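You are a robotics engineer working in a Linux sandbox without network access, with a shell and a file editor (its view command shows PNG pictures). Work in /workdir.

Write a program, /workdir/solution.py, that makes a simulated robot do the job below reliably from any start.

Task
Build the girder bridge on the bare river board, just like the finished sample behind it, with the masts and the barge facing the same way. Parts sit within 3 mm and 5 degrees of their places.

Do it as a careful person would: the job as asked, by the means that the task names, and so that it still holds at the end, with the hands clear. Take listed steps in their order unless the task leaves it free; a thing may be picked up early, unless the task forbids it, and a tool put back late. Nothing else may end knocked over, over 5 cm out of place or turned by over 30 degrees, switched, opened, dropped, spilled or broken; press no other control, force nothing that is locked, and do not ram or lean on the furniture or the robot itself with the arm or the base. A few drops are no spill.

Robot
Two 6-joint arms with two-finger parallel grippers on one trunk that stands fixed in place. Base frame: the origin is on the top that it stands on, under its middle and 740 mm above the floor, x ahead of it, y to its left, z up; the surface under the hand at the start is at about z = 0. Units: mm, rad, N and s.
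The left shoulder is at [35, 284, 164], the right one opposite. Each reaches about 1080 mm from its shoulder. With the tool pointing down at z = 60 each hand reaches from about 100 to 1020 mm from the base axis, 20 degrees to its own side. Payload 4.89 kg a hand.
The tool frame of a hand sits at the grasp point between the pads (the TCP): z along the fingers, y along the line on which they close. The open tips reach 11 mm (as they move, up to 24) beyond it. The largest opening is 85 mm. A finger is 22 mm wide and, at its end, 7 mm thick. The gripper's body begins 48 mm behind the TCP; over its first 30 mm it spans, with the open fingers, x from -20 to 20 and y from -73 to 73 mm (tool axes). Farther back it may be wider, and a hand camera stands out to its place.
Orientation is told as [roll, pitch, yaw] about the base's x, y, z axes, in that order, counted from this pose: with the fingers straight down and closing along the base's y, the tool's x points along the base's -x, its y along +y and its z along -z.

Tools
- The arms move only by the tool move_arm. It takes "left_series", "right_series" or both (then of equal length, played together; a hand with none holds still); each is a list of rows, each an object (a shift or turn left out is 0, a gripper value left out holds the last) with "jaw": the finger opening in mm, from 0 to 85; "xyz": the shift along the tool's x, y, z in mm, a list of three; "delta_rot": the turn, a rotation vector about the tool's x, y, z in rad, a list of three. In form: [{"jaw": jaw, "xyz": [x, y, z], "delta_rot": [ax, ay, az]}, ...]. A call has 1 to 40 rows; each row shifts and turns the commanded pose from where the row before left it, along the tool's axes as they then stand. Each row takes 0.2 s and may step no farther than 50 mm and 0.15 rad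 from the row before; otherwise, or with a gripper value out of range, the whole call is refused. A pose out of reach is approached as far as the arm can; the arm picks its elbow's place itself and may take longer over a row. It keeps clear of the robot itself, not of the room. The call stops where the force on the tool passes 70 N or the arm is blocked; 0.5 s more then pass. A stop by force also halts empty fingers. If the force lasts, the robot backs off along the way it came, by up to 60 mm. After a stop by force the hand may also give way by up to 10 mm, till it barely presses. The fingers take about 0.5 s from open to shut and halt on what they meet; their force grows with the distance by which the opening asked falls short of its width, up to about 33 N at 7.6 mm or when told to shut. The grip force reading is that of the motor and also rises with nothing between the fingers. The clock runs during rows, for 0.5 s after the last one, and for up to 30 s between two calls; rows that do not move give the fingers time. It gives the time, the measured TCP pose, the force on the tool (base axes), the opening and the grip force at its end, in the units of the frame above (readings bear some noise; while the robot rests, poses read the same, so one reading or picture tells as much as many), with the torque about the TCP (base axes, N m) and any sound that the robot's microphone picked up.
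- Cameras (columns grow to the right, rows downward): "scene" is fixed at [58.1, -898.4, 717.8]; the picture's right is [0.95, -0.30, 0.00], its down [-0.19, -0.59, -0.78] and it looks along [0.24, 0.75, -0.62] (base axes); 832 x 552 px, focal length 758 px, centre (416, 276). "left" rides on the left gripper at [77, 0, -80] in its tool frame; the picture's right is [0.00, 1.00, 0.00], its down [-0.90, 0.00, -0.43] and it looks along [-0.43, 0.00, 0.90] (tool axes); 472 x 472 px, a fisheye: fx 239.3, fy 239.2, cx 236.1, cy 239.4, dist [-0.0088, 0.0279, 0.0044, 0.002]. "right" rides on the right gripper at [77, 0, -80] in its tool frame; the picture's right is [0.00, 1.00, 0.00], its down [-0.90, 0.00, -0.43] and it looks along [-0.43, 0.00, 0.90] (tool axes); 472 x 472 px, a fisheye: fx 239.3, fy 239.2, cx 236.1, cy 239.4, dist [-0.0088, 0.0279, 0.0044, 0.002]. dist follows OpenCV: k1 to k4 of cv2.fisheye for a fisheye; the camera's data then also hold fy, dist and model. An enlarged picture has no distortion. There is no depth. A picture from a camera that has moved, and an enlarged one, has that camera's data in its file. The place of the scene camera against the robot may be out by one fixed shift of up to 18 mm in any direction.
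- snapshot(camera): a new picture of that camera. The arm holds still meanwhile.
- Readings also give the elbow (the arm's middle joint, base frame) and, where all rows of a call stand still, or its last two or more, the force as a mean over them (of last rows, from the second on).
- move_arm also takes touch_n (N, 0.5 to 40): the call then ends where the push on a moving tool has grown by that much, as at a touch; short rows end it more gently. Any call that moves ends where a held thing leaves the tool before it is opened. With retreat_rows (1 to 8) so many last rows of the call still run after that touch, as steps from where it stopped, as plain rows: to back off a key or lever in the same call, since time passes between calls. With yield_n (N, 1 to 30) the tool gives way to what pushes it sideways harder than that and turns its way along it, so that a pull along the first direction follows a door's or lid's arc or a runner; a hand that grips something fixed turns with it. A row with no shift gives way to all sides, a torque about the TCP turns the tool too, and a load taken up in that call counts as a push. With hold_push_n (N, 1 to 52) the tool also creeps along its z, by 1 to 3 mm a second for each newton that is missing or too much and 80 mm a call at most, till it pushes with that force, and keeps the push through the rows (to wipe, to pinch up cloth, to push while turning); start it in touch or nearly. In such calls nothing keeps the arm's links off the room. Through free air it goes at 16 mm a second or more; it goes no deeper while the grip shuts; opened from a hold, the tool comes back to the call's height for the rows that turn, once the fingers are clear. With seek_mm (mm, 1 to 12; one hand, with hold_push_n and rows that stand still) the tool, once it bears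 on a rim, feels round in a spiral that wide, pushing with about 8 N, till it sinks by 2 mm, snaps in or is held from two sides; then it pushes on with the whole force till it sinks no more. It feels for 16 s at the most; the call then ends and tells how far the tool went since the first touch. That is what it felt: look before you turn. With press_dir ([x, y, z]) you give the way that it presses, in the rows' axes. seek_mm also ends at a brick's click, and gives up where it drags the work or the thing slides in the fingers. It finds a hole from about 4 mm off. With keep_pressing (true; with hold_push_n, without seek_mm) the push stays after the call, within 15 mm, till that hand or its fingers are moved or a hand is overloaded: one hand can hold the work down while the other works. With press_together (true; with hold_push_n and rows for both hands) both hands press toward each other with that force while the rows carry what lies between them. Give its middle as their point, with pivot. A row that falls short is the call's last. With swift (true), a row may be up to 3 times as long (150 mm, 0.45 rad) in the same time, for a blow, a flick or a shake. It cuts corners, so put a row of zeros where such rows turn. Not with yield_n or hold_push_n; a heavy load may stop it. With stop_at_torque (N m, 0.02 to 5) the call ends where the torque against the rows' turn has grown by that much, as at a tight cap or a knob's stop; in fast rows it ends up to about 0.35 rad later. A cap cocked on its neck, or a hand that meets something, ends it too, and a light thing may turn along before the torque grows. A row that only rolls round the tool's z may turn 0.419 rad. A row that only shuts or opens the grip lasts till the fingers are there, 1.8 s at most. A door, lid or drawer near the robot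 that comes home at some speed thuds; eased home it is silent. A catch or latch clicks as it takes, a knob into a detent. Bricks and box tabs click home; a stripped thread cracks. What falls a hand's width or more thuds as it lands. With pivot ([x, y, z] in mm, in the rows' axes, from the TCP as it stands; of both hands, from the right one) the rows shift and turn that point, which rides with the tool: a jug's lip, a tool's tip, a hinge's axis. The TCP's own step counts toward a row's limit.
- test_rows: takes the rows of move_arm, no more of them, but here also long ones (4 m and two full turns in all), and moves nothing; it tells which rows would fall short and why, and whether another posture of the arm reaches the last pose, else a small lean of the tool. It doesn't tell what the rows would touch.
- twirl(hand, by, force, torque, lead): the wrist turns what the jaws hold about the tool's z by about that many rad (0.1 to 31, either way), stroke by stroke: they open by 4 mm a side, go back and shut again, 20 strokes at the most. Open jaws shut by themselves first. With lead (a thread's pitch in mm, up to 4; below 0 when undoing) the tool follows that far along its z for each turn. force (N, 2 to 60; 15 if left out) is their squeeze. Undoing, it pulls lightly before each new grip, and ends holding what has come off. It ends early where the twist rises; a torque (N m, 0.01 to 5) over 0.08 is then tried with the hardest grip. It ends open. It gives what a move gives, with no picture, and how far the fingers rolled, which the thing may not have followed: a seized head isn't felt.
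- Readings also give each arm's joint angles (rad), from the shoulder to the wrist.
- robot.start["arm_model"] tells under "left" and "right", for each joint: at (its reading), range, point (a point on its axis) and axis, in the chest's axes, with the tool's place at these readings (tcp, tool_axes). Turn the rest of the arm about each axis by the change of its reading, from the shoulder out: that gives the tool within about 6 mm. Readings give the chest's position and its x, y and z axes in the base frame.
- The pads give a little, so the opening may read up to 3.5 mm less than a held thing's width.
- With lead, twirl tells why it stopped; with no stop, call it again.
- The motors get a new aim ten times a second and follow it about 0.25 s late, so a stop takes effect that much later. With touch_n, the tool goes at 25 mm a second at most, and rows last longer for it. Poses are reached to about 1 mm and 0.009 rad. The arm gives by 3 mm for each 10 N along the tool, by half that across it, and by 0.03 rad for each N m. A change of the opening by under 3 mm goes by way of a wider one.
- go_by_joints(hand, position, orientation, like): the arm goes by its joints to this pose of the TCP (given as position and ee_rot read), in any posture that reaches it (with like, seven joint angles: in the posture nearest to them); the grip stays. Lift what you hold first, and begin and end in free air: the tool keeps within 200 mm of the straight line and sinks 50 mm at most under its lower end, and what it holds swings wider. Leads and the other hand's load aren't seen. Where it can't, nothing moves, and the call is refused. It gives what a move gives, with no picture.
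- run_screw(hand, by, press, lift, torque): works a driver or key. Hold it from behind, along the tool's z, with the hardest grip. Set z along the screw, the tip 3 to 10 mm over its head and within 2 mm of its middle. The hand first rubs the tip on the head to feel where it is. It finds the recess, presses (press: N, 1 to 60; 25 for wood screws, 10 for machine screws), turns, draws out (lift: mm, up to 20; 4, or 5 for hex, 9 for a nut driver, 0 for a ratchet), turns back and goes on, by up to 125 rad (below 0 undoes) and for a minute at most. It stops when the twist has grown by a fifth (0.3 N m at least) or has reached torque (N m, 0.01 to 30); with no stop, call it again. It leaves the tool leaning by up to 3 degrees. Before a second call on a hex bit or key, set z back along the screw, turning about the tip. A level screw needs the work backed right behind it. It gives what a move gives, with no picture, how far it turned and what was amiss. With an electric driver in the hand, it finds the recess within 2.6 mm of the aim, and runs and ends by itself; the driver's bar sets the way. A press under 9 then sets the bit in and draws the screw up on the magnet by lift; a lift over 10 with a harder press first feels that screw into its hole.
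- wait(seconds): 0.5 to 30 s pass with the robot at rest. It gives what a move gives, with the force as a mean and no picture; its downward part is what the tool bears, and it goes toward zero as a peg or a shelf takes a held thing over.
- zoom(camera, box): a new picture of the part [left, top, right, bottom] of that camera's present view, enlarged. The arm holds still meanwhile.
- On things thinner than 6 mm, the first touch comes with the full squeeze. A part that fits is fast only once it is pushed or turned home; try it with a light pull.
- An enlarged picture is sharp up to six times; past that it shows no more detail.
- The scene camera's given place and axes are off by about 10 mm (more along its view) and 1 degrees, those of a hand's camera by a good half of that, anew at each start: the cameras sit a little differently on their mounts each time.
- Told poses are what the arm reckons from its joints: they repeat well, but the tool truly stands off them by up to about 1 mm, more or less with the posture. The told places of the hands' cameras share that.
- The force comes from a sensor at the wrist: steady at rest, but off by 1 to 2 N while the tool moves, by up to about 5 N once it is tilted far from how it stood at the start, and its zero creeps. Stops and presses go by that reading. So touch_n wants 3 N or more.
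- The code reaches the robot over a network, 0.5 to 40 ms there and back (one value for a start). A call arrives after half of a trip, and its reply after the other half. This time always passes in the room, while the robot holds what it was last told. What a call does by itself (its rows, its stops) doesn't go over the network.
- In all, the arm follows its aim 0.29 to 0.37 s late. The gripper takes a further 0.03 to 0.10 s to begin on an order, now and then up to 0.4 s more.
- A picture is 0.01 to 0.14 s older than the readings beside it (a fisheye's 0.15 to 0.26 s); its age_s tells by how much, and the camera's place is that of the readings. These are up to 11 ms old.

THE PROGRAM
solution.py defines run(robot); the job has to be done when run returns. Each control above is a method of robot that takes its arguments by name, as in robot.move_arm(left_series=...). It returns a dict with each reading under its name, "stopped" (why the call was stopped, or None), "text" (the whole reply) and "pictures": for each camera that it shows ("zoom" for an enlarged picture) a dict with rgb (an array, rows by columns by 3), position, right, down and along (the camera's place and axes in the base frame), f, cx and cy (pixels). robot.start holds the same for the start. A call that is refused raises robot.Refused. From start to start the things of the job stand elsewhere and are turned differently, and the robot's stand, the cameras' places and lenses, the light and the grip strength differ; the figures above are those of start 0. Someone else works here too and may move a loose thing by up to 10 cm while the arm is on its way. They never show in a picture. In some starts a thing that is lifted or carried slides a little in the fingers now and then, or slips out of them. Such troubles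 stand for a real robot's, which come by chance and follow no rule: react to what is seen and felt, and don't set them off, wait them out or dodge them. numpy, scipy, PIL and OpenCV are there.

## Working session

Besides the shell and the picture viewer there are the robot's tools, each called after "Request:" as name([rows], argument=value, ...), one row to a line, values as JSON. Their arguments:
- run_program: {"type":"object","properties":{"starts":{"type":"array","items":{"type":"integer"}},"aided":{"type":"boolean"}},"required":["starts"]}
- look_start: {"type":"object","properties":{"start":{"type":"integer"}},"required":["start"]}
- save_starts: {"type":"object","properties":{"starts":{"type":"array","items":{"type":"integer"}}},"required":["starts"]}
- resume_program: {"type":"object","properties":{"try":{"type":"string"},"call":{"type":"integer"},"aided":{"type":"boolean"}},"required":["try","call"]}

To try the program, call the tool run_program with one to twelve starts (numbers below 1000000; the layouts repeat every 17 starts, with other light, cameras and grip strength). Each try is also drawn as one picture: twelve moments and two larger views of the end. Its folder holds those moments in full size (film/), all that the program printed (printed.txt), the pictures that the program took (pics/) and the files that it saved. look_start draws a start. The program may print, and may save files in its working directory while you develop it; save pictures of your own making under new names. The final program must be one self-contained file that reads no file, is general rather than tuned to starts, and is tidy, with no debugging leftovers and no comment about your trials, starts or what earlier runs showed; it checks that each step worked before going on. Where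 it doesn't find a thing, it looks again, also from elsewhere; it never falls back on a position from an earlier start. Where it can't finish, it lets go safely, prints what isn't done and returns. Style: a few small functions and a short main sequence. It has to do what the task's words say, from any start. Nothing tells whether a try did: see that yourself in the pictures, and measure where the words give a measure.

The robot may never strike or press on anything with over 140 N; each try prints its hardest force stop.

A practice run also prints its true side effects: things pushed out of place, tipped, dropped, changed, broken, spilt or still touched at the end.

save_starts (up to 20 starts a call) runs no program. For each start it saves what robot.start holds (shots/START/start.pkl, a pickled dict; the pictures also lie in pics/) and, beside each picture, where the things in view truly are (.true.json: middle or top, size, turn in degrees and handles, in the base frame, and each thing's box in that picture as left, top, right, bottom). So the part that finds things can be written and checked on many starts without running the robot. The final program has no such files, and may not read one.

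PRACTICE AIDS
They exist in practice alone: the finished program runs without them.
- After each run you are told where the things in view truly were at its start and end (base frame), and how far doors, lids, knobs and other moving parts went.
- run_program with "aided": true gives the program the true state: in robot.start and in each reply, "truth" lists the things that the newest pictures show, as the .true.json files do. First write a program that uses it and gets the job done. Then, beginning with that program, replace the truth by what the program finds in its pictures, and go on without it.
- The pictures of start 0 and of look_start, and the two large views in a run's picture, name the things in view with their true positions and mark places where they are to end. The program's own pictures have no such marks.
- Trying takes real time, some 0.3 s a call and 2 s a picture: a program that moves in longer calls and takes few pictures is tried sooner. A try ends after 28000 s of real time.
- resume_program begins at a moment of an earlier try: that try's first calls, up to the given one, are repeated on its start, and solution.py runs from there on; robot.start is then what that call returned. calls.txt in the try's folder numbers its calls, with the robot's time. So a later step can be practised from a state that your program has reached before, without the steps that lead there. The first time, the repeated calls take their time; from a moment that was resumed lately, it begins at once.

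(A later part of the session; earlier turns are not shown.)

View /workdir/runs/019_start57/film.png

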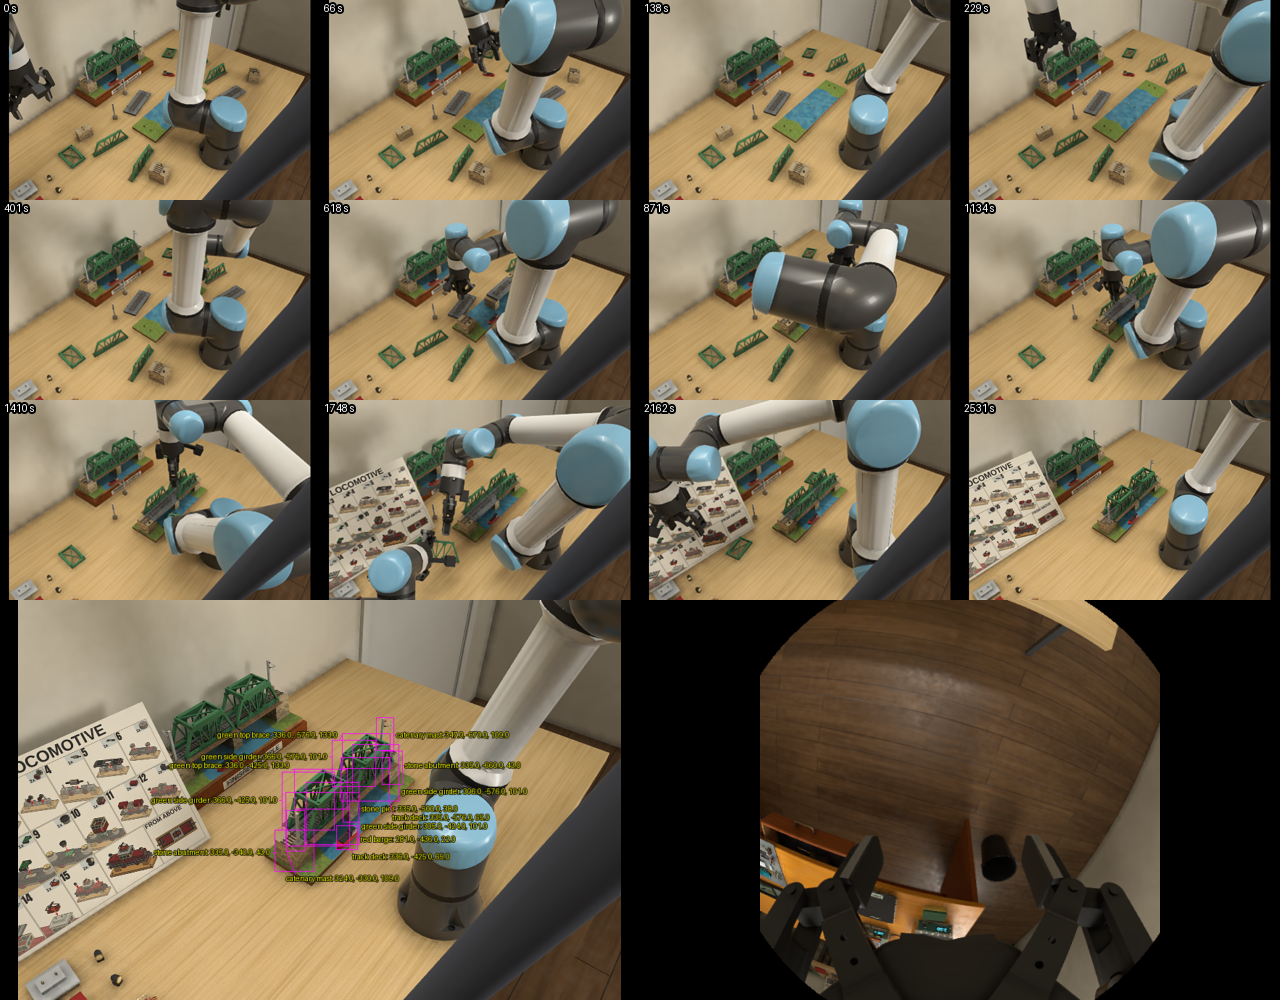

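```bash
cd /workdir; wc -l src/*; cat src/p1_geom.py src/p2_kit.py
```

```text
  192 src/p1_geom.py
  129 src/p2_kit.py
  216 src/p3_fit.py
   93 src/p3b_find.py
   95 src/p3c_fallen.py
  211 src/p4_hand.py
  174 src/p5_bench.py
  183 src/p6_survey.py
  183 src/p7_grips.py
  298 src/p8_job.py
   81 src/p9_main.py
 1855 total
"""Builds the girder bridge on the river board, guided by the hand cameras.

Every part is known as a set of convex solids.  Parts are found by colour, then measured by
fitting the edges of their models to enlarged pictures: on the table, in the hand and in place.
Units are mm, rad and N; poses are 4 x 4 matrices in the robot's base frame.
"""
import contextlib
import functools
import itertools
from dataclasses import dataclass, replace

import cv2
import numpy as np
from scipy import ndimage
from scipy.optimize import least_squares
from scipy.spatial import ConvexHull
from scipy.spatial.transform import Rotation


# ---------------------------------------------------------------- poses

def pose(x=0.0, y=0.0, z=0.0, yaw=0.0, pitch=0.0, roll=0.0):
    T = np.eye(4)
    if yaw or pitch or roll:
        T[:3, :3] = Rotation.from_euler("xyz", [roll, pitch, yaw]).as_matrix()
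    T[:3, 3] = x, y, z
    return T


def twist(step):
    """The pose for a shift and a rotation vector."""
    T = pose(*step[:3])
    T[:3, :3] = Rotation.from_rotvec(step[3:]).as_matrix()
    return T


def untwist(T):
    return np.r_[T[:3, 3], Rotation.from_matrix(T[:3, :3]).as_rotvec()]


def apply(T, points):
    return np.asarray(points) @ T[:3, :3].T + T[:3, 3]


def unit(v):
    return v / np.maximum(np.linalg.norm(v, axis=-1, keepdims=True), 1e-9)


def yaw_of(T):
    return np.arctan2(-T[0, 1], T[1, 1])


def gap(A, B):
    """Distance and angle between two poses."""
    step = untwist(inv(A) @ B)
    return np.linalg.norm(step[:3]), np.linalg.norm(step[3:])


def tilt_of(T):
    return np.arccos(np.clip(T[2, 2], -1, 1))


def wrap(angle):
    return (angle + np.pi) % (2 * np.pi) - np.pi


inv = np.linalg.inv


# ---------------------------------------------------------------- shapes

def both(half):
    return -half, half


def box(xs, ys, zs, paint):
    return np.array(list(itertools.product(xs, ys, zs)), float), paint


def prism(outline, zs, paint):
    return np.array([(x, y, z) for x, y in outline for z in zs], float), paint


def plate(outline, ys, paint):
    """An upright prism, its outline given in x and z."""
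    return np.array([(x, y, z) for x, z in outline for y in ys], float), paint


def strut(a, b, width):
    """The outline of a strip from a to b."""
    side = unit(np.array([a[1] - b[1], b[0] - a[0]], float)) * width / 2
    return [np.add(end, sign * side) for end in (a, b) for sign in (-1, 1)]


def ring(x, y, z, radius, sides=12):
    turns = (np.arange(sides) + 0.5) * 2 * np.pi / sides
    return [(x + radius * np.cos(a), y + radius * np.sin(a), z) for a in turns]


def post(radius, height):
    return np.array(ring(0, 0, 0, radius) + ring(0, 0, height, radius)), "robot"


def peg(x, y, z, radius, height, sides=12, paint="metal"):
    tapered = [(0, radius), (height - 1.4, radius), (height, 0.65 * radius)]
    return np.array([p for up, r in tapered for p in ring(x, y, z + up, r, sides)]), paint


def hole(x, y, z, radius):
    return np.array(ring(x, y, z - 0.03, radius) + ring(x, y, z + 0.03, radius)), "dark"


def rod(a, b, radius, paint):
    """A round bar in the plane x = 0, its ends given in y and z."""
    side = unit(np.array([0, a[1] - b[1], b[0] - a[0]], float))
    return np.array([np.r_[0, end] + [u, 0, 0] + v * side
                     for end in (a, b) for u, v, _ in ring(0, 0, 0, radius)]), paint


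class Shape:
    """Convex solids, with their edges cut into short pieces."""

    def __init__(self, solids, piece=6.0):
        self.solids = solids
        self.paints = np.array([paint for _, paint in solids])
        corners = np.vstack([points for points, _ in solids])
        self.low, self.high = corners.min(0), corners.max(0)
        self.middle = (self.low + self.high) / 2
        self.centres = np.array([(p.min(0) + p.max(0)) / 2 for p, _ in solids])
        self.radii = np.array([np.linalg.norm(np.ptp(p, axis=0)) / 2 for p, _ in solids])
        self.planes = np.tile([0, 0, 0, -1.0], (len(solids), 26, 1))
        pieces = []
        for k, (points, _) in enumerate(solids):
            hull = ConvexHull(points)
            faces = np.unique(hull.equations.round(5), axis=0)
            self.planes[k, :len(faces)] = faces
            for i, j in zip(*np.nonzero(hull.neighbors > np.arange(hull.nsimplex)[:, None])):
                n, m = hull.equations[[i, hull.neighbors[i, j]], :3]
                if n @ m < 0.9999:
                    a, b = points[np.delete(hull.simplices[i], j)]
                    count = int(np.ceil(np.linalg.norm(b - a) / piece))
                    pieces += [(a + (b - a) * (c + 0.5) / count, (b - a) / count, n, m)
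                               for c in range(count)]
        self.mids, self.spans, self.left, self.right = np.array(pieces).transpose(1, 0, 2)

    def filling(self):
        """Points spread through the solids that have the first one's paint."""
        main = self.paints == self.paints[0]
        corners = np.vstack([points for points, _ in itertools.compress(self.solids, main)])
        points = np.random.default_rng(0).uniform(corners.min(0), corners.max(0), (3000, 3))
        return points[self.distances(points, main) < 0][:120]

    def heart(self):
        return self.filling.mean(0)

    def core(self):
        """Points in and on the parts of the shape that bear weight."""
        firm = ~np.isin(self.paints, ("wire", "brown"))
        return np.vstack([self.filling, *(points for points, _ in itertools.compress(self.solids, firm))])

    def distances(self, points, which=slice(None)):
        """About how far points lie outside the solids."""
        solids = [faces[faces[:, :3].any(1)] for faces in self.planes[which]]
        return np.min([(faces[:, :3] @ points.T + faces[:, 3:]).max(0) for faces in solids], 0)

    def cast(self, T, eye, rays):
        """Where unit rays from the eye first meet the shape at T: range, normal and paint."""
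        eye, rays = apply(inv(T), eye), rays @ T[:3, :3]
        towards = self.centres - eye
        along = rays @ towards.T
        ray, solid = np.nonzero((towards ** 2).sum(1) - along ** 2 < self.radii ** 2)
        slope = np.einsum("ijk,ik->ij", self.planes[solid, :, :3], rays[ray])
        height = (self.planes[:, :, :3] @ eye + self.planes[:, :, 3])[solid]
        cross = -height / np.where(abs(slope) < 1e-9, 1e-9, slope)
        entries = np.where(slope < -1e-9, cross, 0)
        near, face = entries.max(1), entries.argmax(1)
        hits = np.flatnonzero((near > 0) & (near < np.where(slope >= -1e-9, cross, 1e9).min(1)))
        hits = hits[np.argsort(-near[hits])]
        reach, normal = np.full(len(rays), 1e6), np.zeros((len(rays), 3))
        paint = np.full(len(rays), "", "U8")
        reach[ray[hits]] = near[hits]
        normal[ray[hits]] = self.planes[solid[hits], face[hits], :3] @ T[:3, :3].T
        paint[ray[hits]] = self.paints[solid[hits]]
        return reach, normal, paint


def gaps(points, bodies):
    """About how far points lie from the table and from several (shape, pose) pairs."""
    return np.min([points[:, 2], *(shape.distances(apply(inv(T), points)) for shape, T in bodies)], 0)

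# ---------------------------------------------------------------- the kit

@dataclass(eq=False)
class Kind:
    """A sort of part, with its origin in its underside.

    holes: x and y of the holes that take pegs.
    grips: from above; x and z of the fingertips, the yaw of the hand and the width held.
    pinches: from any side; a point between two faces, the axis across them and the width held.
    yaws: the turns that leave the part as it is.
    """
    name: str
    shape: Shape
    holes: list = ()
    grips: list = ()
    pinches: list = ()
    yaws: tuple = (0.0,)


def track(xs, z, ties):
    return ([box((x - 1.4, x + 1.4), both(13.6), (z, z + 0.7), "brown") for x in ties]
            + [box(xs, (y - 0.67, y + 0.67), (z + 0.7, z + 2.6), "metal") for y in both(8.78)])


def half_truss(s):
    """The bars, gussets, peg and hole on one side of a girder's middle."""
    bars = [((23, 7), (23, 57), 2.4, 1.8), ((0, 5), (22.8, 58), 2.8, 1.8),
            ((22.6, 5), (47, 58), 2.8, 1.8), ((71.3, 4), (46, 58), 5.3, 3.4)]
    gussets = [((8, 8), (5, 14)), ((7, 56.4), (5, 51))]
    return ([plate(np.multiply(strut(a, b, width), (s, 1)), both(half), "green")
             for a, b, width, half in bars]
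            + [plate([(23 * s + x, z) for half, z in rows for x in both(half)], both(2.3), "green")
               for rows in gussets]
            + [peg(38 * s, 0, 62, 1.9, 7), hole(45 * s, 0, 8, 2.3)])


BOARD = Kind("river board", Shape(
    [box((132 * s, 187 * s), both(57), (9, 10), "grass") for s in both(1)]
    + [box(both(189.9), both(59.7), (0, 12), "river")]
    + [peg(x, y, 12, 2.9, 8) for x in (-160, 0, 160) for y in (-10, 22)]
    + [peg(x, -48, 12, 1.8, 6) for x in (-75, -49)]))
PIER = Kind("pier", Shape(
    [box(both(14.3), both(28.3), (0, 44), "stone")] + [peg(x, 0, 44, 2.5, 8) for x in both(7.5)]
    + [hole(0, y, 0, 3.3) for y in both(16)]),
    holes=[(0, -16), (0, 16)], grips=[(0, 22, 0, 56.6), (0, 22, np.pi / 2, 28.6)],
    pinches=[((0, 0, 22), 1, 56.6), ((0, 0, 22), 0, 28.6)], yaws=(0, np.pi))
ABUTMENT = Kind("abutment", Shape(
    [box(both(24.2), both(28.25), (0, 44), "stone"), box((-8, 24), both(28), (44, 54), "stone"),
     peg(-16.5, 0, 44, 2.5, 8), peg(10, 21, 54, 3.54, 8, 4, "dark")]
    + [hole(0, y, 0, 3.3) for y in both(16)] + track((-8, 24), 54, -5.5 + 6.92 * np.arange(5))),
    holes=[(0, -16), (0, 16)], grips=[(0, 26, 0, 56.5), (0, 24, np.pi / 2, 48.4)],
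    pinches=[((0, 0, 26), 1, 56.5), ((0, 0, 24), 0, 48.4)])
DECK = Kind("deck", Shape(
    [box(both(75), both(29), (0, 10), "grey")] + [hole(x, 0, z, 2.8) for x in both(68) for z in (0, 10)]
    + [peg(x, y, 10, 1.95, 7) for x in both(45) for y in both(24.5)]
    + track(both(75), 10, [x for i in range(9) for x in both(2.5 + 6.93 * i)])),
    holes=[(-68, 0), (68, 0)], grips=[(x, 1.2, 0, 58) for x in (0, -22, 22)],
    pinches=[((x, 0, 5), 1, 58) for x in (-22, 22, -55, 55)]
    + [((x, y, 5), 2, 10) for x in both(20) for y in both(22)], yaws=(0, np.pi))
GIRDER = Kind("girder", Shape(
    [box(both(73), both(4.5), (0, 8), "green"), box(both(50), both(3.5), (56.4, 62), "green"),
     box(both(70.6), (-16, -4.5), (0, 2.7), "brown"), box(both(1.2), both(1.8), (7, 57), "green")]
    + half_truss(-1) + half_truss(1)),
    holes=[(-45, 0), (45, 0)], grips=[(x, 48, 0, 7) for x in (0, -20, 20)],
    pinches=[((x, 0, z), axis, width) for z, axis, width in ((31, 2, 62), (59, 1, 7)) for x in (-22, 22, 0)])
BRACE = Kind("brace", Shape(
    [box(both(44), (20 * s, 29 * s), (0, 9), "green") for s in both(1)]
    + [box((39 * s, 44 * s), both(20), (0, 9), "green") for s in both(1)]
    + [prism(strut((-38.7, -y), (38.7, y), 3), (5, 8), "green") for y in both(21.5)]
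    + [hole(x, y, z, 2.5) for x in both(38) for y in both(24.5) for z in (0, 9)]),
    holes=[(x, y) for x in both(38) for y in both(24.5)],
    grips=[(x, 1.2, 0, 58) for x in (0, -18, 18)],
    pinches=[((x, 0, 4.5), 1, 58) for x in both(25)]
    + [((x, y, 4.5), 2, 9) for x in both(20) for y in both(24.5)], yaws=(0, np.pi))
MAST = Kind("mast", Shape(
    [box(both(9), both(7), (0, 13), "grey"), box(both(2.5), both(2.5), (13, 86), "grey"),
     rod((0, 82.4), (-25.2, 78), 0.8, "wire"), rod((0, 65), (-25.2, 78), 0.8, "wire"),
     rod((-10.5, 70.2), (-23.9, 66), 0.65, "wire"),
     rod((-4, 81.7), (-8, 81), 1.6, "brown"), rod((-4, 67.1), (-8, 69.1), 1.6, "brown")]),
    holes=[(0, 0)], grips=[(0, 61, np.pi / 2, 5)],
    pinches=[((0, 0, z), axis, 5) for z in (32, 50) for axis in (0, 1)]
    + [((0, 0, 6.5), 0, 18), ((0, 0, 6.5), 1, 14), ((0, 0, 78), 0, 5)])
BARGE = Kind("barge", Shape(
    [prism([(31.6, 0)] + [(x, y) for x, half in ((-28.3, 6), (-25.2, 9), (19.3, 9), (27.3, 5))
                          for y in both(half)], (0, 9), "red"),
     box((-10.7, 18.6), both(6.4), (9, 11.7), "dark"), box((-24.3, -10.7), both(6.5), (9, 18), "grey"),
     box((-24.8, -10.2), both(7.2), (18, 19.2), "dark")] + [hole(x, 0, 0, 2.2) for x in both(13)]),
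    holes=[(-13, 0), (13, 0)],
    grips=[(0, 1.2, 0, 18), (-14, 1.2, 0, 18), (11, 1.2, 0, 18), (1.65, 1.2, np.pi / 2, 59.9)],
    pinches=[((-19, 0, 9.6), 2, 19.2), ((13, 0, 5.85), 2, 11.7), ((-19, 0, 4.5), 1, 18), ((13, 0, 4.5), 1, 18),
             ((1.65, 0, 4.5), 0, 59.9)])
KINDS = DECK, ABUTMENT, GIRDER, BRACE, PIER, BARGE, MAST


@dataclass(eq=False)
class Part:
    """A thing in the room; seat is its pose on the board, supports are the parts under it."""
    kind: Kind
    T: np.ndarray = None
    seat: np.ndarray = None
    supports: list = ()


def design(board):
    """The places of the bridge's parts, in the order of building."""
    def place(kind, on, offset, *supports):
        return Part(kind, None, on.seat @ offset, supports or [on])

    barge, pier = place(BARGE, board, pose(-62, -48, 12, np.pi)), place(PIER, board, pose(0, 6, 12))
    abutments = [place(ABUTMENT, board, pose(x, 6, 12, yaw)) for x, yaw in ((160, 0), (-160, np.pi))]
    decks = [place(DECK, end, pose(-84.5, 0, 44), end, pier) for end in abutments]
    spans = [[place(GIRDER, deck, pose(0, y, 10, yaw)) for y, yaw in ((-24.5, 0), (24.5, np.pi))]
             for deck in decks]
    braces = [place(BRACE, deck, pose(z=72), *span) for deck, span in zip(decks, spans)]
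    masts = [place(MAST, end, pose(10, 21, 54)) for end in abutments]
    return [pier, *abutments, barge, *decks, *spans[0], *spans[1], *braces, *masts]


def assembly(name, bodies):
    """Several (shape, pose) pairs as one thing."""
    return Kind(name, Shape([(apply(T, points), paint) for shape, T in bodies for points, paint in shape.solids]))


ON_PLINTH = pose(z=30)
SAMPLE = assembly("finished sample", [
    *[(place.kind.shape, ON_PLINTH @ place.seat) for place in design(Part(BOARD, seat=pose()))[::-1]
      if place.kind not in (BARGE, MAST)],
    (BOARD.shape, ON_PLINTH), (Shape([box(both(198), both(69), (0, 30), "red")]), pose())])
```

```bash
cd /workdir; cat src/p4_hand.py src/p5_bench.py
```

```text
# ---------------------------------------------------------------- the hands

DOWN = np.diag([-1.0, 1, -1, 1])
WIDE_OPEN, CLEARANCE = 85.0, 15
WRIST = pose(z=-242)
JOINT = np.array(ring(0, 0, -30, 62) + ring(0, 0, -50, 42) + ring(0, 0, -60, 18, 6))
UPPER_ARM = Shape([plate([(x, z) for x, z, _ in ring(0, 0, 0, 68)], (0, 210), "robot"),
                   box((0, 485), (78, 200), both(58), "robot")], piece=500)


class Trouble(Exception):
    """A step did not work."""


def tip_length(width):
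    """How far the fingertips reach beyond the TCP at an opening."""
    return np.sqrt(57.15 ** 2 - (width / 2 - 4.9) ** 2) - 32.6


def finger_boxes(width):
    tip = tip_length(width)
    links = [(11, 7.5, 38, 0), (7.5, 14, 44, 6), (18, 20, 60, 39), (16, 33, 60, 44)]
    return [box(both(x), (s * width / 2, s * (width / 2 + y)), (tip - back, tip - front), "hand")
            for x, y, back, front in links for s in both(1)] + [
        box(both(22), both(64 + width / 9), (-102, -50), "hand")]


@functools.cache
def fingers(width):
    return Shape(finger_boxes(width), piece=100)


@functools.cache
def hull(width):
    """Points all through the gripper and its camera."""
    body = [box(both(38), both(45), (-200, -70), "hand"), box((38, 105), both(15), (-130, -72), "hand"),
            box((-57, -38), both(15), (-130, -85), "hand")]
    tips = [(corners.clip((-99, -99, tip_length(width) - 4)), 3.5) for corners, _ in finger_boxes(width)[:2]]
    grids = [np.meshgrid(*[np.linspace(a, b, int((b - a) / step) + 2) for a, b in zip(corners.min(0), corners.max(0))])
             for corners, step in tips + [(corners, 8) for corners, _ in finger_boxes(width) + body]]
    return np.vstack([np.reshape(grid, (3, -1)).T for grid in grids])


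class Hand:
    """One arm: T is its TCP's pose; mount and held are its camera's and its load's, in the tool frame."""

    def __init__(self, robot, side):
        self.robot, self.side = robot, side
        self.base = np.add(robot.start["chest position"], robot.start["arm_model"][side]["point"][0])
        self.outward = np.sign(self.base[1])
        self.read(robot.start)
        self.lens = robot.start["pictures"][side]
        self.mount = inv(self.T) @ camera_pose(self.lens)
        self.told_axes = self.mount[:3, :3].copy()
        self.load = self.held = self.other = None
        self.failures = []

    def read(self, reply):
        self.T = pose(*reply[self.side + "_position"], *reply[self.side + "_ee_rot"][::-1]) @ DOWN
        self.force = np.array(reply[self.side + "_force"])
        self.elbow, self.width = reply[self.side + "_elbow"], reply[self.side + "_width"]

    def heading(self, wrist):
        """The direction of the arm's plane for a place of the wrist."""
        x, y = wrist[:2] - self.base[:2]
        return np.arctan2(y, x) + self.outward * np.arcsin(min(134 / np.hypot(x, y), 1))

    def posture(self, T):
        """For a pose of the tool: radius, bearing and height of the wrist, and its three turns."""
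        wrist = (T @ WRIST)[:3, 3]
        x, y = (wrist - self.base)[:2]
        turns = Rotation.from_matrix((pose(yaw=-self.heading(wrist)) @ T @ DOWN)[:3, :3]).as_euler("YXZ")
        return np.r_[np.hypot(x, y), np.arctan2(y, x), wrist[2], turns]

    def links(self, T):
        """For a pose of the tool: points along the wrist's links, up to the end of the forearm."""
        wrist = (T @ WRIST)[:3, 3]
        across = pose(yaw=self.heading(wrist))[:3, 1]
        knuckle = wrist - 100 * unit(np.cross(T[:3, 2], across))
        return np.vstack([wrist, np.linspace(knuckle, knuckle + 134 * self.outward * across, 3)])

    def upper_arm(self):
        heading = self.heading((self.T @ WRIST)[:3, 3])
        ahead, _, up = apply(pose(yaw=-heading), self.elbow - self.base)
        return UPPER_ARM, pose(*self.base, heading, -np.arctan2(up, ahead), np.pi * (self.outward > 0))

    def reaches(self, T):
        """Whether a pose is in the arm's range, and not past the trunk."""
        radius, *_, bend, spin = self.posture(T)
        return (radius > 235 and abs(bend) < 1.15 and abs(spin) < 2.95
                and all(x > 90 or y * self.outward > 100 for x, y, _ in (T[:3, 3], (T @ WRIST)[:3, 3]))
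                and np.linalg.norm(self.links(T)[-1] - self.base) < 803)

    def reluctance(self, T):
        """The cost of a pose that is like those at which this hand has failed."""
        return sum(8 * max(1 - distance / 200 - angle, 0) for distance, angle in (gap(T, U) for U in self.failures))

    def rest(self, radius):
        """A pose behind the table, out of the other arm's way."""
        return pose(*self.base[:2], 400, 2.55 * self.outward) @ pose(radius, 0, 0, 0.3 * self.outward) @ DOWN

    def arc(self, start, goal, step=40):
        """Poses that swing round the arm's base from start to goal, within the wrist's range."""
        a, b = self.posture(start), self.posture(goal)
        length = np.linalg.norm((b - a)[:5] * (1, max(a[0], b[0]), 1, 240, 240))
        count, poses = 2 + int(max(length / step, abs(b - a)[5] / 0.11)), []
        for radius, bearing, z, pitch, bend, spin in np.linspace(a, b, count):
            wrist = np.r_[self.base[:2] + radius * np.array([np.cos(bearing), np.sin(bearing)]), z]
            poses.append(pose(*wrist, self.heading(wrist), pitch, bend) @ pose(yaw=spin) @ DOWN @ inv(WRIST))
        return poses

    def rows(self, poses, step=45, swing=0.14):
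        """The rows that lead along straight lines through poses."""
        rows = []
        for start, goal in zip([self.T, *poses], poses):
            shift, turn = np.split(untwist(inv(start) @ goal), 2)
            count = int(max(np.linalg.norm(shift) / step, np.linalg.norm(turn) / swing)) + 1
            rows += [{"xyz": Rotation.from_rotvec(-turn * i / count).apply(shift / count).tolist(),
                      "delta_rot": (turn / count).tolist()} for i in range(count)]
        return rows

    def can_go(self, poses):
        """Whether the robot itself finds these poses in reach, one after the other."""
        rows = self.rows(poses[::-1][::len(poses) // 20 + 1][::-1], 1000, 3)
        return "fall short" not in self.robot.test_rows(**{self.side + "_series": rows})["text"]

    def move(self, *poses, jaw=None, step=45, **options):
        """Go through poses and come to rest; tells why the arm stopped early, if it did."""
        rows = self.rows(poses, step) + [{"xyz": [0, 0, 0]}] * 3
        if jaw is not None:
            rows[0] = {**rows[0], "jaw": float(jaw)}
        for first in range(0, len(rows), 40):
            reply = self.robot.move_arm(**{self.side + "_series": rows[first:first + 40]}, **options)
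            self.read(reply)
            if reply["stopped"]:
                return reply["stopped"]

    def go(self, *poses, **options):
        stopped = self.move(*poses, **options)
        if stopped:
            raise Trouble(f"the {self.side} arm stopped: {stopped}")

    def settle(self, T):
        """Come as near to a pose as the arm's steps allow."""
        for _ in range(4):
            self.go(T)
            if np.abs(self.T - T)[:2, 3].max() < 0.55 and gap(self.T, T)[1] < 0.007:
                return
        if gap(self.T, T)[0] > 3:
            raise Trouble(f"the {self.side} arm falls short")

    def feel_in(self):
        """Press the load down lightly and feel round for its pegs."""
        self.read(self.robot.move_arm(**{self.side + "_series": [{"xyz": [0, 0, 0]}] * 3}, hold_push_n=8,
                                      seek_mm=2.5, press_dir=(-self.T[2, :3]).tolist()))

    def refresh(self):
        self.read(self.robot.wait(seconds=0.5))

    def set_jaw(self, width):
        self.read(self.robot.move_arm(**{self.side + "_series": [{"jaw": float(width)}] * 3}))

    @property
    def holding(self):
        return self.load is not None and self.width > 2

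    @property
    def clearance(self):
        """How high the load is carried: should it slip, it drops out of the fingers and is not dragged."""
        points = apply(self.held, self.load.kind.shape.mids)
        return max(tip_length(self.width) - points[abs(points[:, 0]) < 40, 2].min(initial=99) + 4, CLEARANCE)

    def wrist(self, T):
        return np.vstack(self.links(T)[:, None] + JOINT)

    def outline(self, T):
        """Points all over the wrist, the gripper and what it holds, with the tool at T."""
        load = [apply(T @ self.held, self.load.kind.shape.mids)] if self.load else []
        return np.vstack([self.wrist(T), apply(T, hull(round(self.width))), *load])

    def facing(self, point, distance, yaw, pitch=0.0):
        """The pose from which the camera looks straight at a point."""
        camera = pose(*point, yaw, pitch) @ DOWN
        camera[:3, :3] = camera[:3, :3] @ self.mount[:3, :3]
        return camera @ pose(z=-distance) @ inv(self.mount)

    def look(self, points):
        """An enlarged picture that shows the points, as far as a narrow one can."""
        local = apply(inv(self.T @ self.mount), points)
        flat = np.clip(local[:, :2] / np.maximum(local[:, 2:], 1), -0.9, 0.9)
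        middle, half = (flat.min(0) + flat.max(0)) / 2, max(np.ptp(flat, axis=0).max() / 2, 0.17)
        corners = middle + half * np.array([[(x, y) for x in both(1)] for y in both(1)])
        off_axis = np.arctan(np.linalg.norm(corners, axis=-1, keepdims=True))
        bent = off_axis * np.polyval([*self.lens["dist"][::-1], 1], off_axis ** 2)
        pixels = self.lens["f"] * bent * unit(corners) + [self.lens["cx"], self.lens["cy"]]
        sides = pixels[:, 0, 0].max(), pixels[0, :, 1].max(), pixels[:, 1, 0].min(), pixels[1, :, 1].min()
        box = [int(np.clip(side, 0, len(self.lens["rgb"]))) for side in sides]
        picture = self.robot.zoom(camera=self.side, box=box)["pictures"]["zoom"]
        tool = self.T.copy()
        tool[:3, :3] = camera_pose(picture)[:3, :3] @ self.told_axes.T
        load = [(self.load.kind.shape, tool @ self.held)] if self.load else []
        return View(picture["rgb"].astype(np.float32), picture["f"],
                    np.array([picture["cx"], picture["cy"]]) - 0.5, self, tool,
                    [(fingers(round(self.width)), tool), self.upper_arm(), self.other.upper_arm(), *load])


def camera_pose(picture):
    axes = np.transpose([picture[name] for name in ("right", "down", "along")])
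    return twist(np.r_[picture["position"], Rotation.from_matrix(axes).as_rotvec()])



# ---------------------------------------------------------------- the bench

FOOT = Shape([post(62, 230), post(78, 30)], piece=100)
TRUNK = Shape([post(70, 130)], piece=100)
CRUISE = 100


class Relief:
    """How high things stand over the table, each made wider by a margin."""

    def __init__(self, bodies, margin):
        heights = np.zeros((1500, 1000), np.float32)
        solids = [apply(T, points) for shape, T in bodies for points, _ in shape.solids]
        for points in sorted(solids, key=lambda points: points[:, 2].max()):
            cv2.fillConvexPoly(heights, cv2.convexHull(self.cells(points)), points[:, 2].max())
        self.heights = cv2.dilate(heights, cv2.getStructuringElement(cv2.MORPH_ELLIPSE, (margin | 1,) * 2))

    @staticmethod
    def cells(points):
        return np.rint(points[:, :2] / 2 + (400, 750)).astype(np.int32).clip(0, (999, 1499))

    def over(self, points):
        """How high things stand over each point."""
        return self.heights[tuple(self.cells(points).T[::-1])] - points[:, 2]

    def rise(self, points):
        """How far points have to go up to be clear."""
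        return self.over(points).max()

    def headroom(self, points):
        """How far points have to go up to be well clear, also of things that may have been moved."""
        return max(self.rise(points) + CLEARANCE, CRUISE - points[:, 2].min())


class Bench:
    """The table: what is known to stand on it, and the ways of the hands over it.

    A part is in one of the places, or loose, or lost; the trimmings are the sample's barge and masts.
    Nothing may reach past x = back.
    """

    def __init__(self, robot):
        self.hands = left, right = Hand(robot, "left"), Hand(robot, "right")
        left.other, right.other = right, left
        self.board, self.sample = Part(BOARD, seat=pose()), Part(SAMPLE)
        self.places, self.loose, self.lost, self.trimmings = design(self.board), [], [], []
        self.active, self.back = self.hands[0], 580
        self.setbacks, self.chance = 0, np.random.default_rng(0)

    @property
    def built(self):
        return [place for place in self.places if place.T is not None]

    def bodies(self, *skip):
        parts = [self.board, self.sample, *self.trimmings, *self.places, *self.loose]
        return ([(part.kind.shape, part.T) for part in parts if part.T is not None and part not in skip]
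                + [(FOOT, pose(*hand.base[:2])) for hand in self.hands] + [(TRUNK, pose())])

    def whim(self):
        """A random cost that grows with the setbacks, so that what failed is not simply done again."""
        return min(self.setbacks, 6) * self.chance.random()

    def seated(self, place, T):
        distance, angle = gap(self.board.T @ place.seat, T)
        return distance < 2.5 and angle < 0.07

    def admit(self, kind, T):
        """Note a part that was seen at a pose."""
        for place, yaw in itertools.product(self.places, kind.yaws):
            if place.kind is kind and place.T is None and self.seated(place, T @ pose(yaw=yaw)):
                place.T = T @ pose(yaw=yaw)
                return
        on_table = tilt_of(T) < 0.06 and T[2, 3] < 2
        self.loose.append(Part(kind, pose(*T[:2, 3], 0, yaw_of(T)) if on_table else T))

    def lose(self, part):
        """Note that a part is not where it was."""
        note("  lost", part.kind.name, show(part.T))
        self.lost.append(Part(part.kind, part.T))
        if part in self.loose:
            self.loose.remove(part)
        part.T = None

    def spots(self, step):
        """Points on the part of the table that the hands work over."""
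        x, y = self.board.T[:2, 3]
        return np.array([(u, v, 0) for u in np.arange(130, x + 220, step) for v in y + np.arange(-400, 401, step)
                         if np.hypot(u, v) > 240])

    def above(self, hand, poses):
        """The lowest height at which a hand can pass through poses, well clear of everything."""
        relief = Relief(self.bodies(), 24)
        return max(T[2, 3] + relief.headroom(hand.outline(T)) for T in poses)

    def raised(self, hand, T):
        return pose(z=max(self.above(hand, [T]) - T[2, 3], 0)) @ T

    def withdraw(self, hand):
        """Lift an empty hand clear of everything and open it."""
        hand.go(self.raised(hand, hand.T), step=20)
        hand.set_jaw(WIDE_OPEN)

    def high_routes(self, hand, goal):
        """Ways up, across and down to a goal."""
        way = hand.arc(hand.T, goal)
        for T in way[1:]:
            T[0, 3] -= max(0, hand.outline(T)[:, 0].max() - self.back)
        clear = self.above(hand, way)
        return [[pose(z=max(level - T[2, 3], 0)) @ T for T in way] + [goal]
                for level in (max(clear, hand.T[2, 3], goal[2, 3]), clear)]

    def low_routes(self, hand, goal):
        """Ways that keep a load just clear of what it passes, the shortest and lowest first."""
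        relief, clearance = Relief(self.bodies(), 10), hand.clearance
        direct = hand.arc(hand.T, goal, 14)
        middle, routes = direct[len(direct) // 2], []
        vias = [pose(*(spot - middle[:3, 3])[:2]) @ middle for spot in self.spots(70)]
        for via in [middle] + [via for via in vias if gap(via, middle)[0] < 280 and hand.reaches(via)]:
            way = hand.arc(hand.T, via, 14) + hand.arc(via, goal, 14)[1:]
            clouds = [hand.outline(T) for T in way]
            if max(cloud[:, 0].max() for cloud in clouds) < self.back + 10:
                needed = [T[2, 3] + relief.rise(cloud) + clearance for T, cloud in zip(way, clouds)]
                lifts = ndimage.maximum_filter1d(needed, 3) - [T[2, 3] for T in way]
                heights = lifts + [cloud[:, 2].min() for cloud in clouds]
                routes.append(((heights + 15).sum(), [pose(z=lift) @ T for lift, T in zip(lifts, way)] + [goal]))
        return [route for _, route in sorted(routes, key=lambda rated: rated[0])[:3]]

    def steer(self, hand, goal, jaw=None):
        """Bring a hand to a pose; tells whether there was a way."""
        if gap(hand.T, hand.rest(620))[0] < 20:
            hand.go(hand.rest(400))
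        for route in (self.low_routes(hand, goal) if hand.load else []) + self.high_routes(hand, goal):
            if hand.can_go(route):
                hand.go(*route, jaw=jaw, step=16 if hand.load else 45)
                return True
        hand.failures.append(goal)
        return False

    def park(self, hand):
        if gap(hand.T, hand.rest(620))[0] > 20:
            if not self.steer(hand, hand.rest(400)):
                raise Trouble(f"the {hand.side} arm does not get out of the way")
            hand.go(hand.rest(620))

    def nearest(self, point):
        """The hand to send to a point; the one at work is preferred."""
        return min(self.hands, key=lambda hand: np.linalg.norm(point - hand.base) - 300 * (hand is self.active))

    def travel(self, hand, goal, jaw=None):
        """Give a hand the table to itself and bring it to a pose; tells whether it could."""
        if not hand.reaches(goal) or hand.outline(goal)[:, 0].max() > self.back:
            return False
        self.park(hand.other)
        self.active = hand
        return self.steer(hand, goal, jaw)

    def views(self, hand, vantages, points, count):
        """Views of points from so many of the vantages, each raised till it is clear."""
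        views = []
        for T in vantages:
            if len(views) < count and self.travel(hand, self.raised(hand, T)):
                views.append(hand.look(points))
        return views

    def views_round(self, aim, half, stances, count):
        """Views of the surroundings of a point from so many stances: distance, yaw and pitch."""
        first, views = self.nearest(aim), []
        for hand in (first, first.other):
            if 2 * len(views) < count:
                vantages = [hand.facing(aim, *stance) for stance in stances]
                views += self.views(hand, vantages, around(aim, half), count - len(views))
        return views
```

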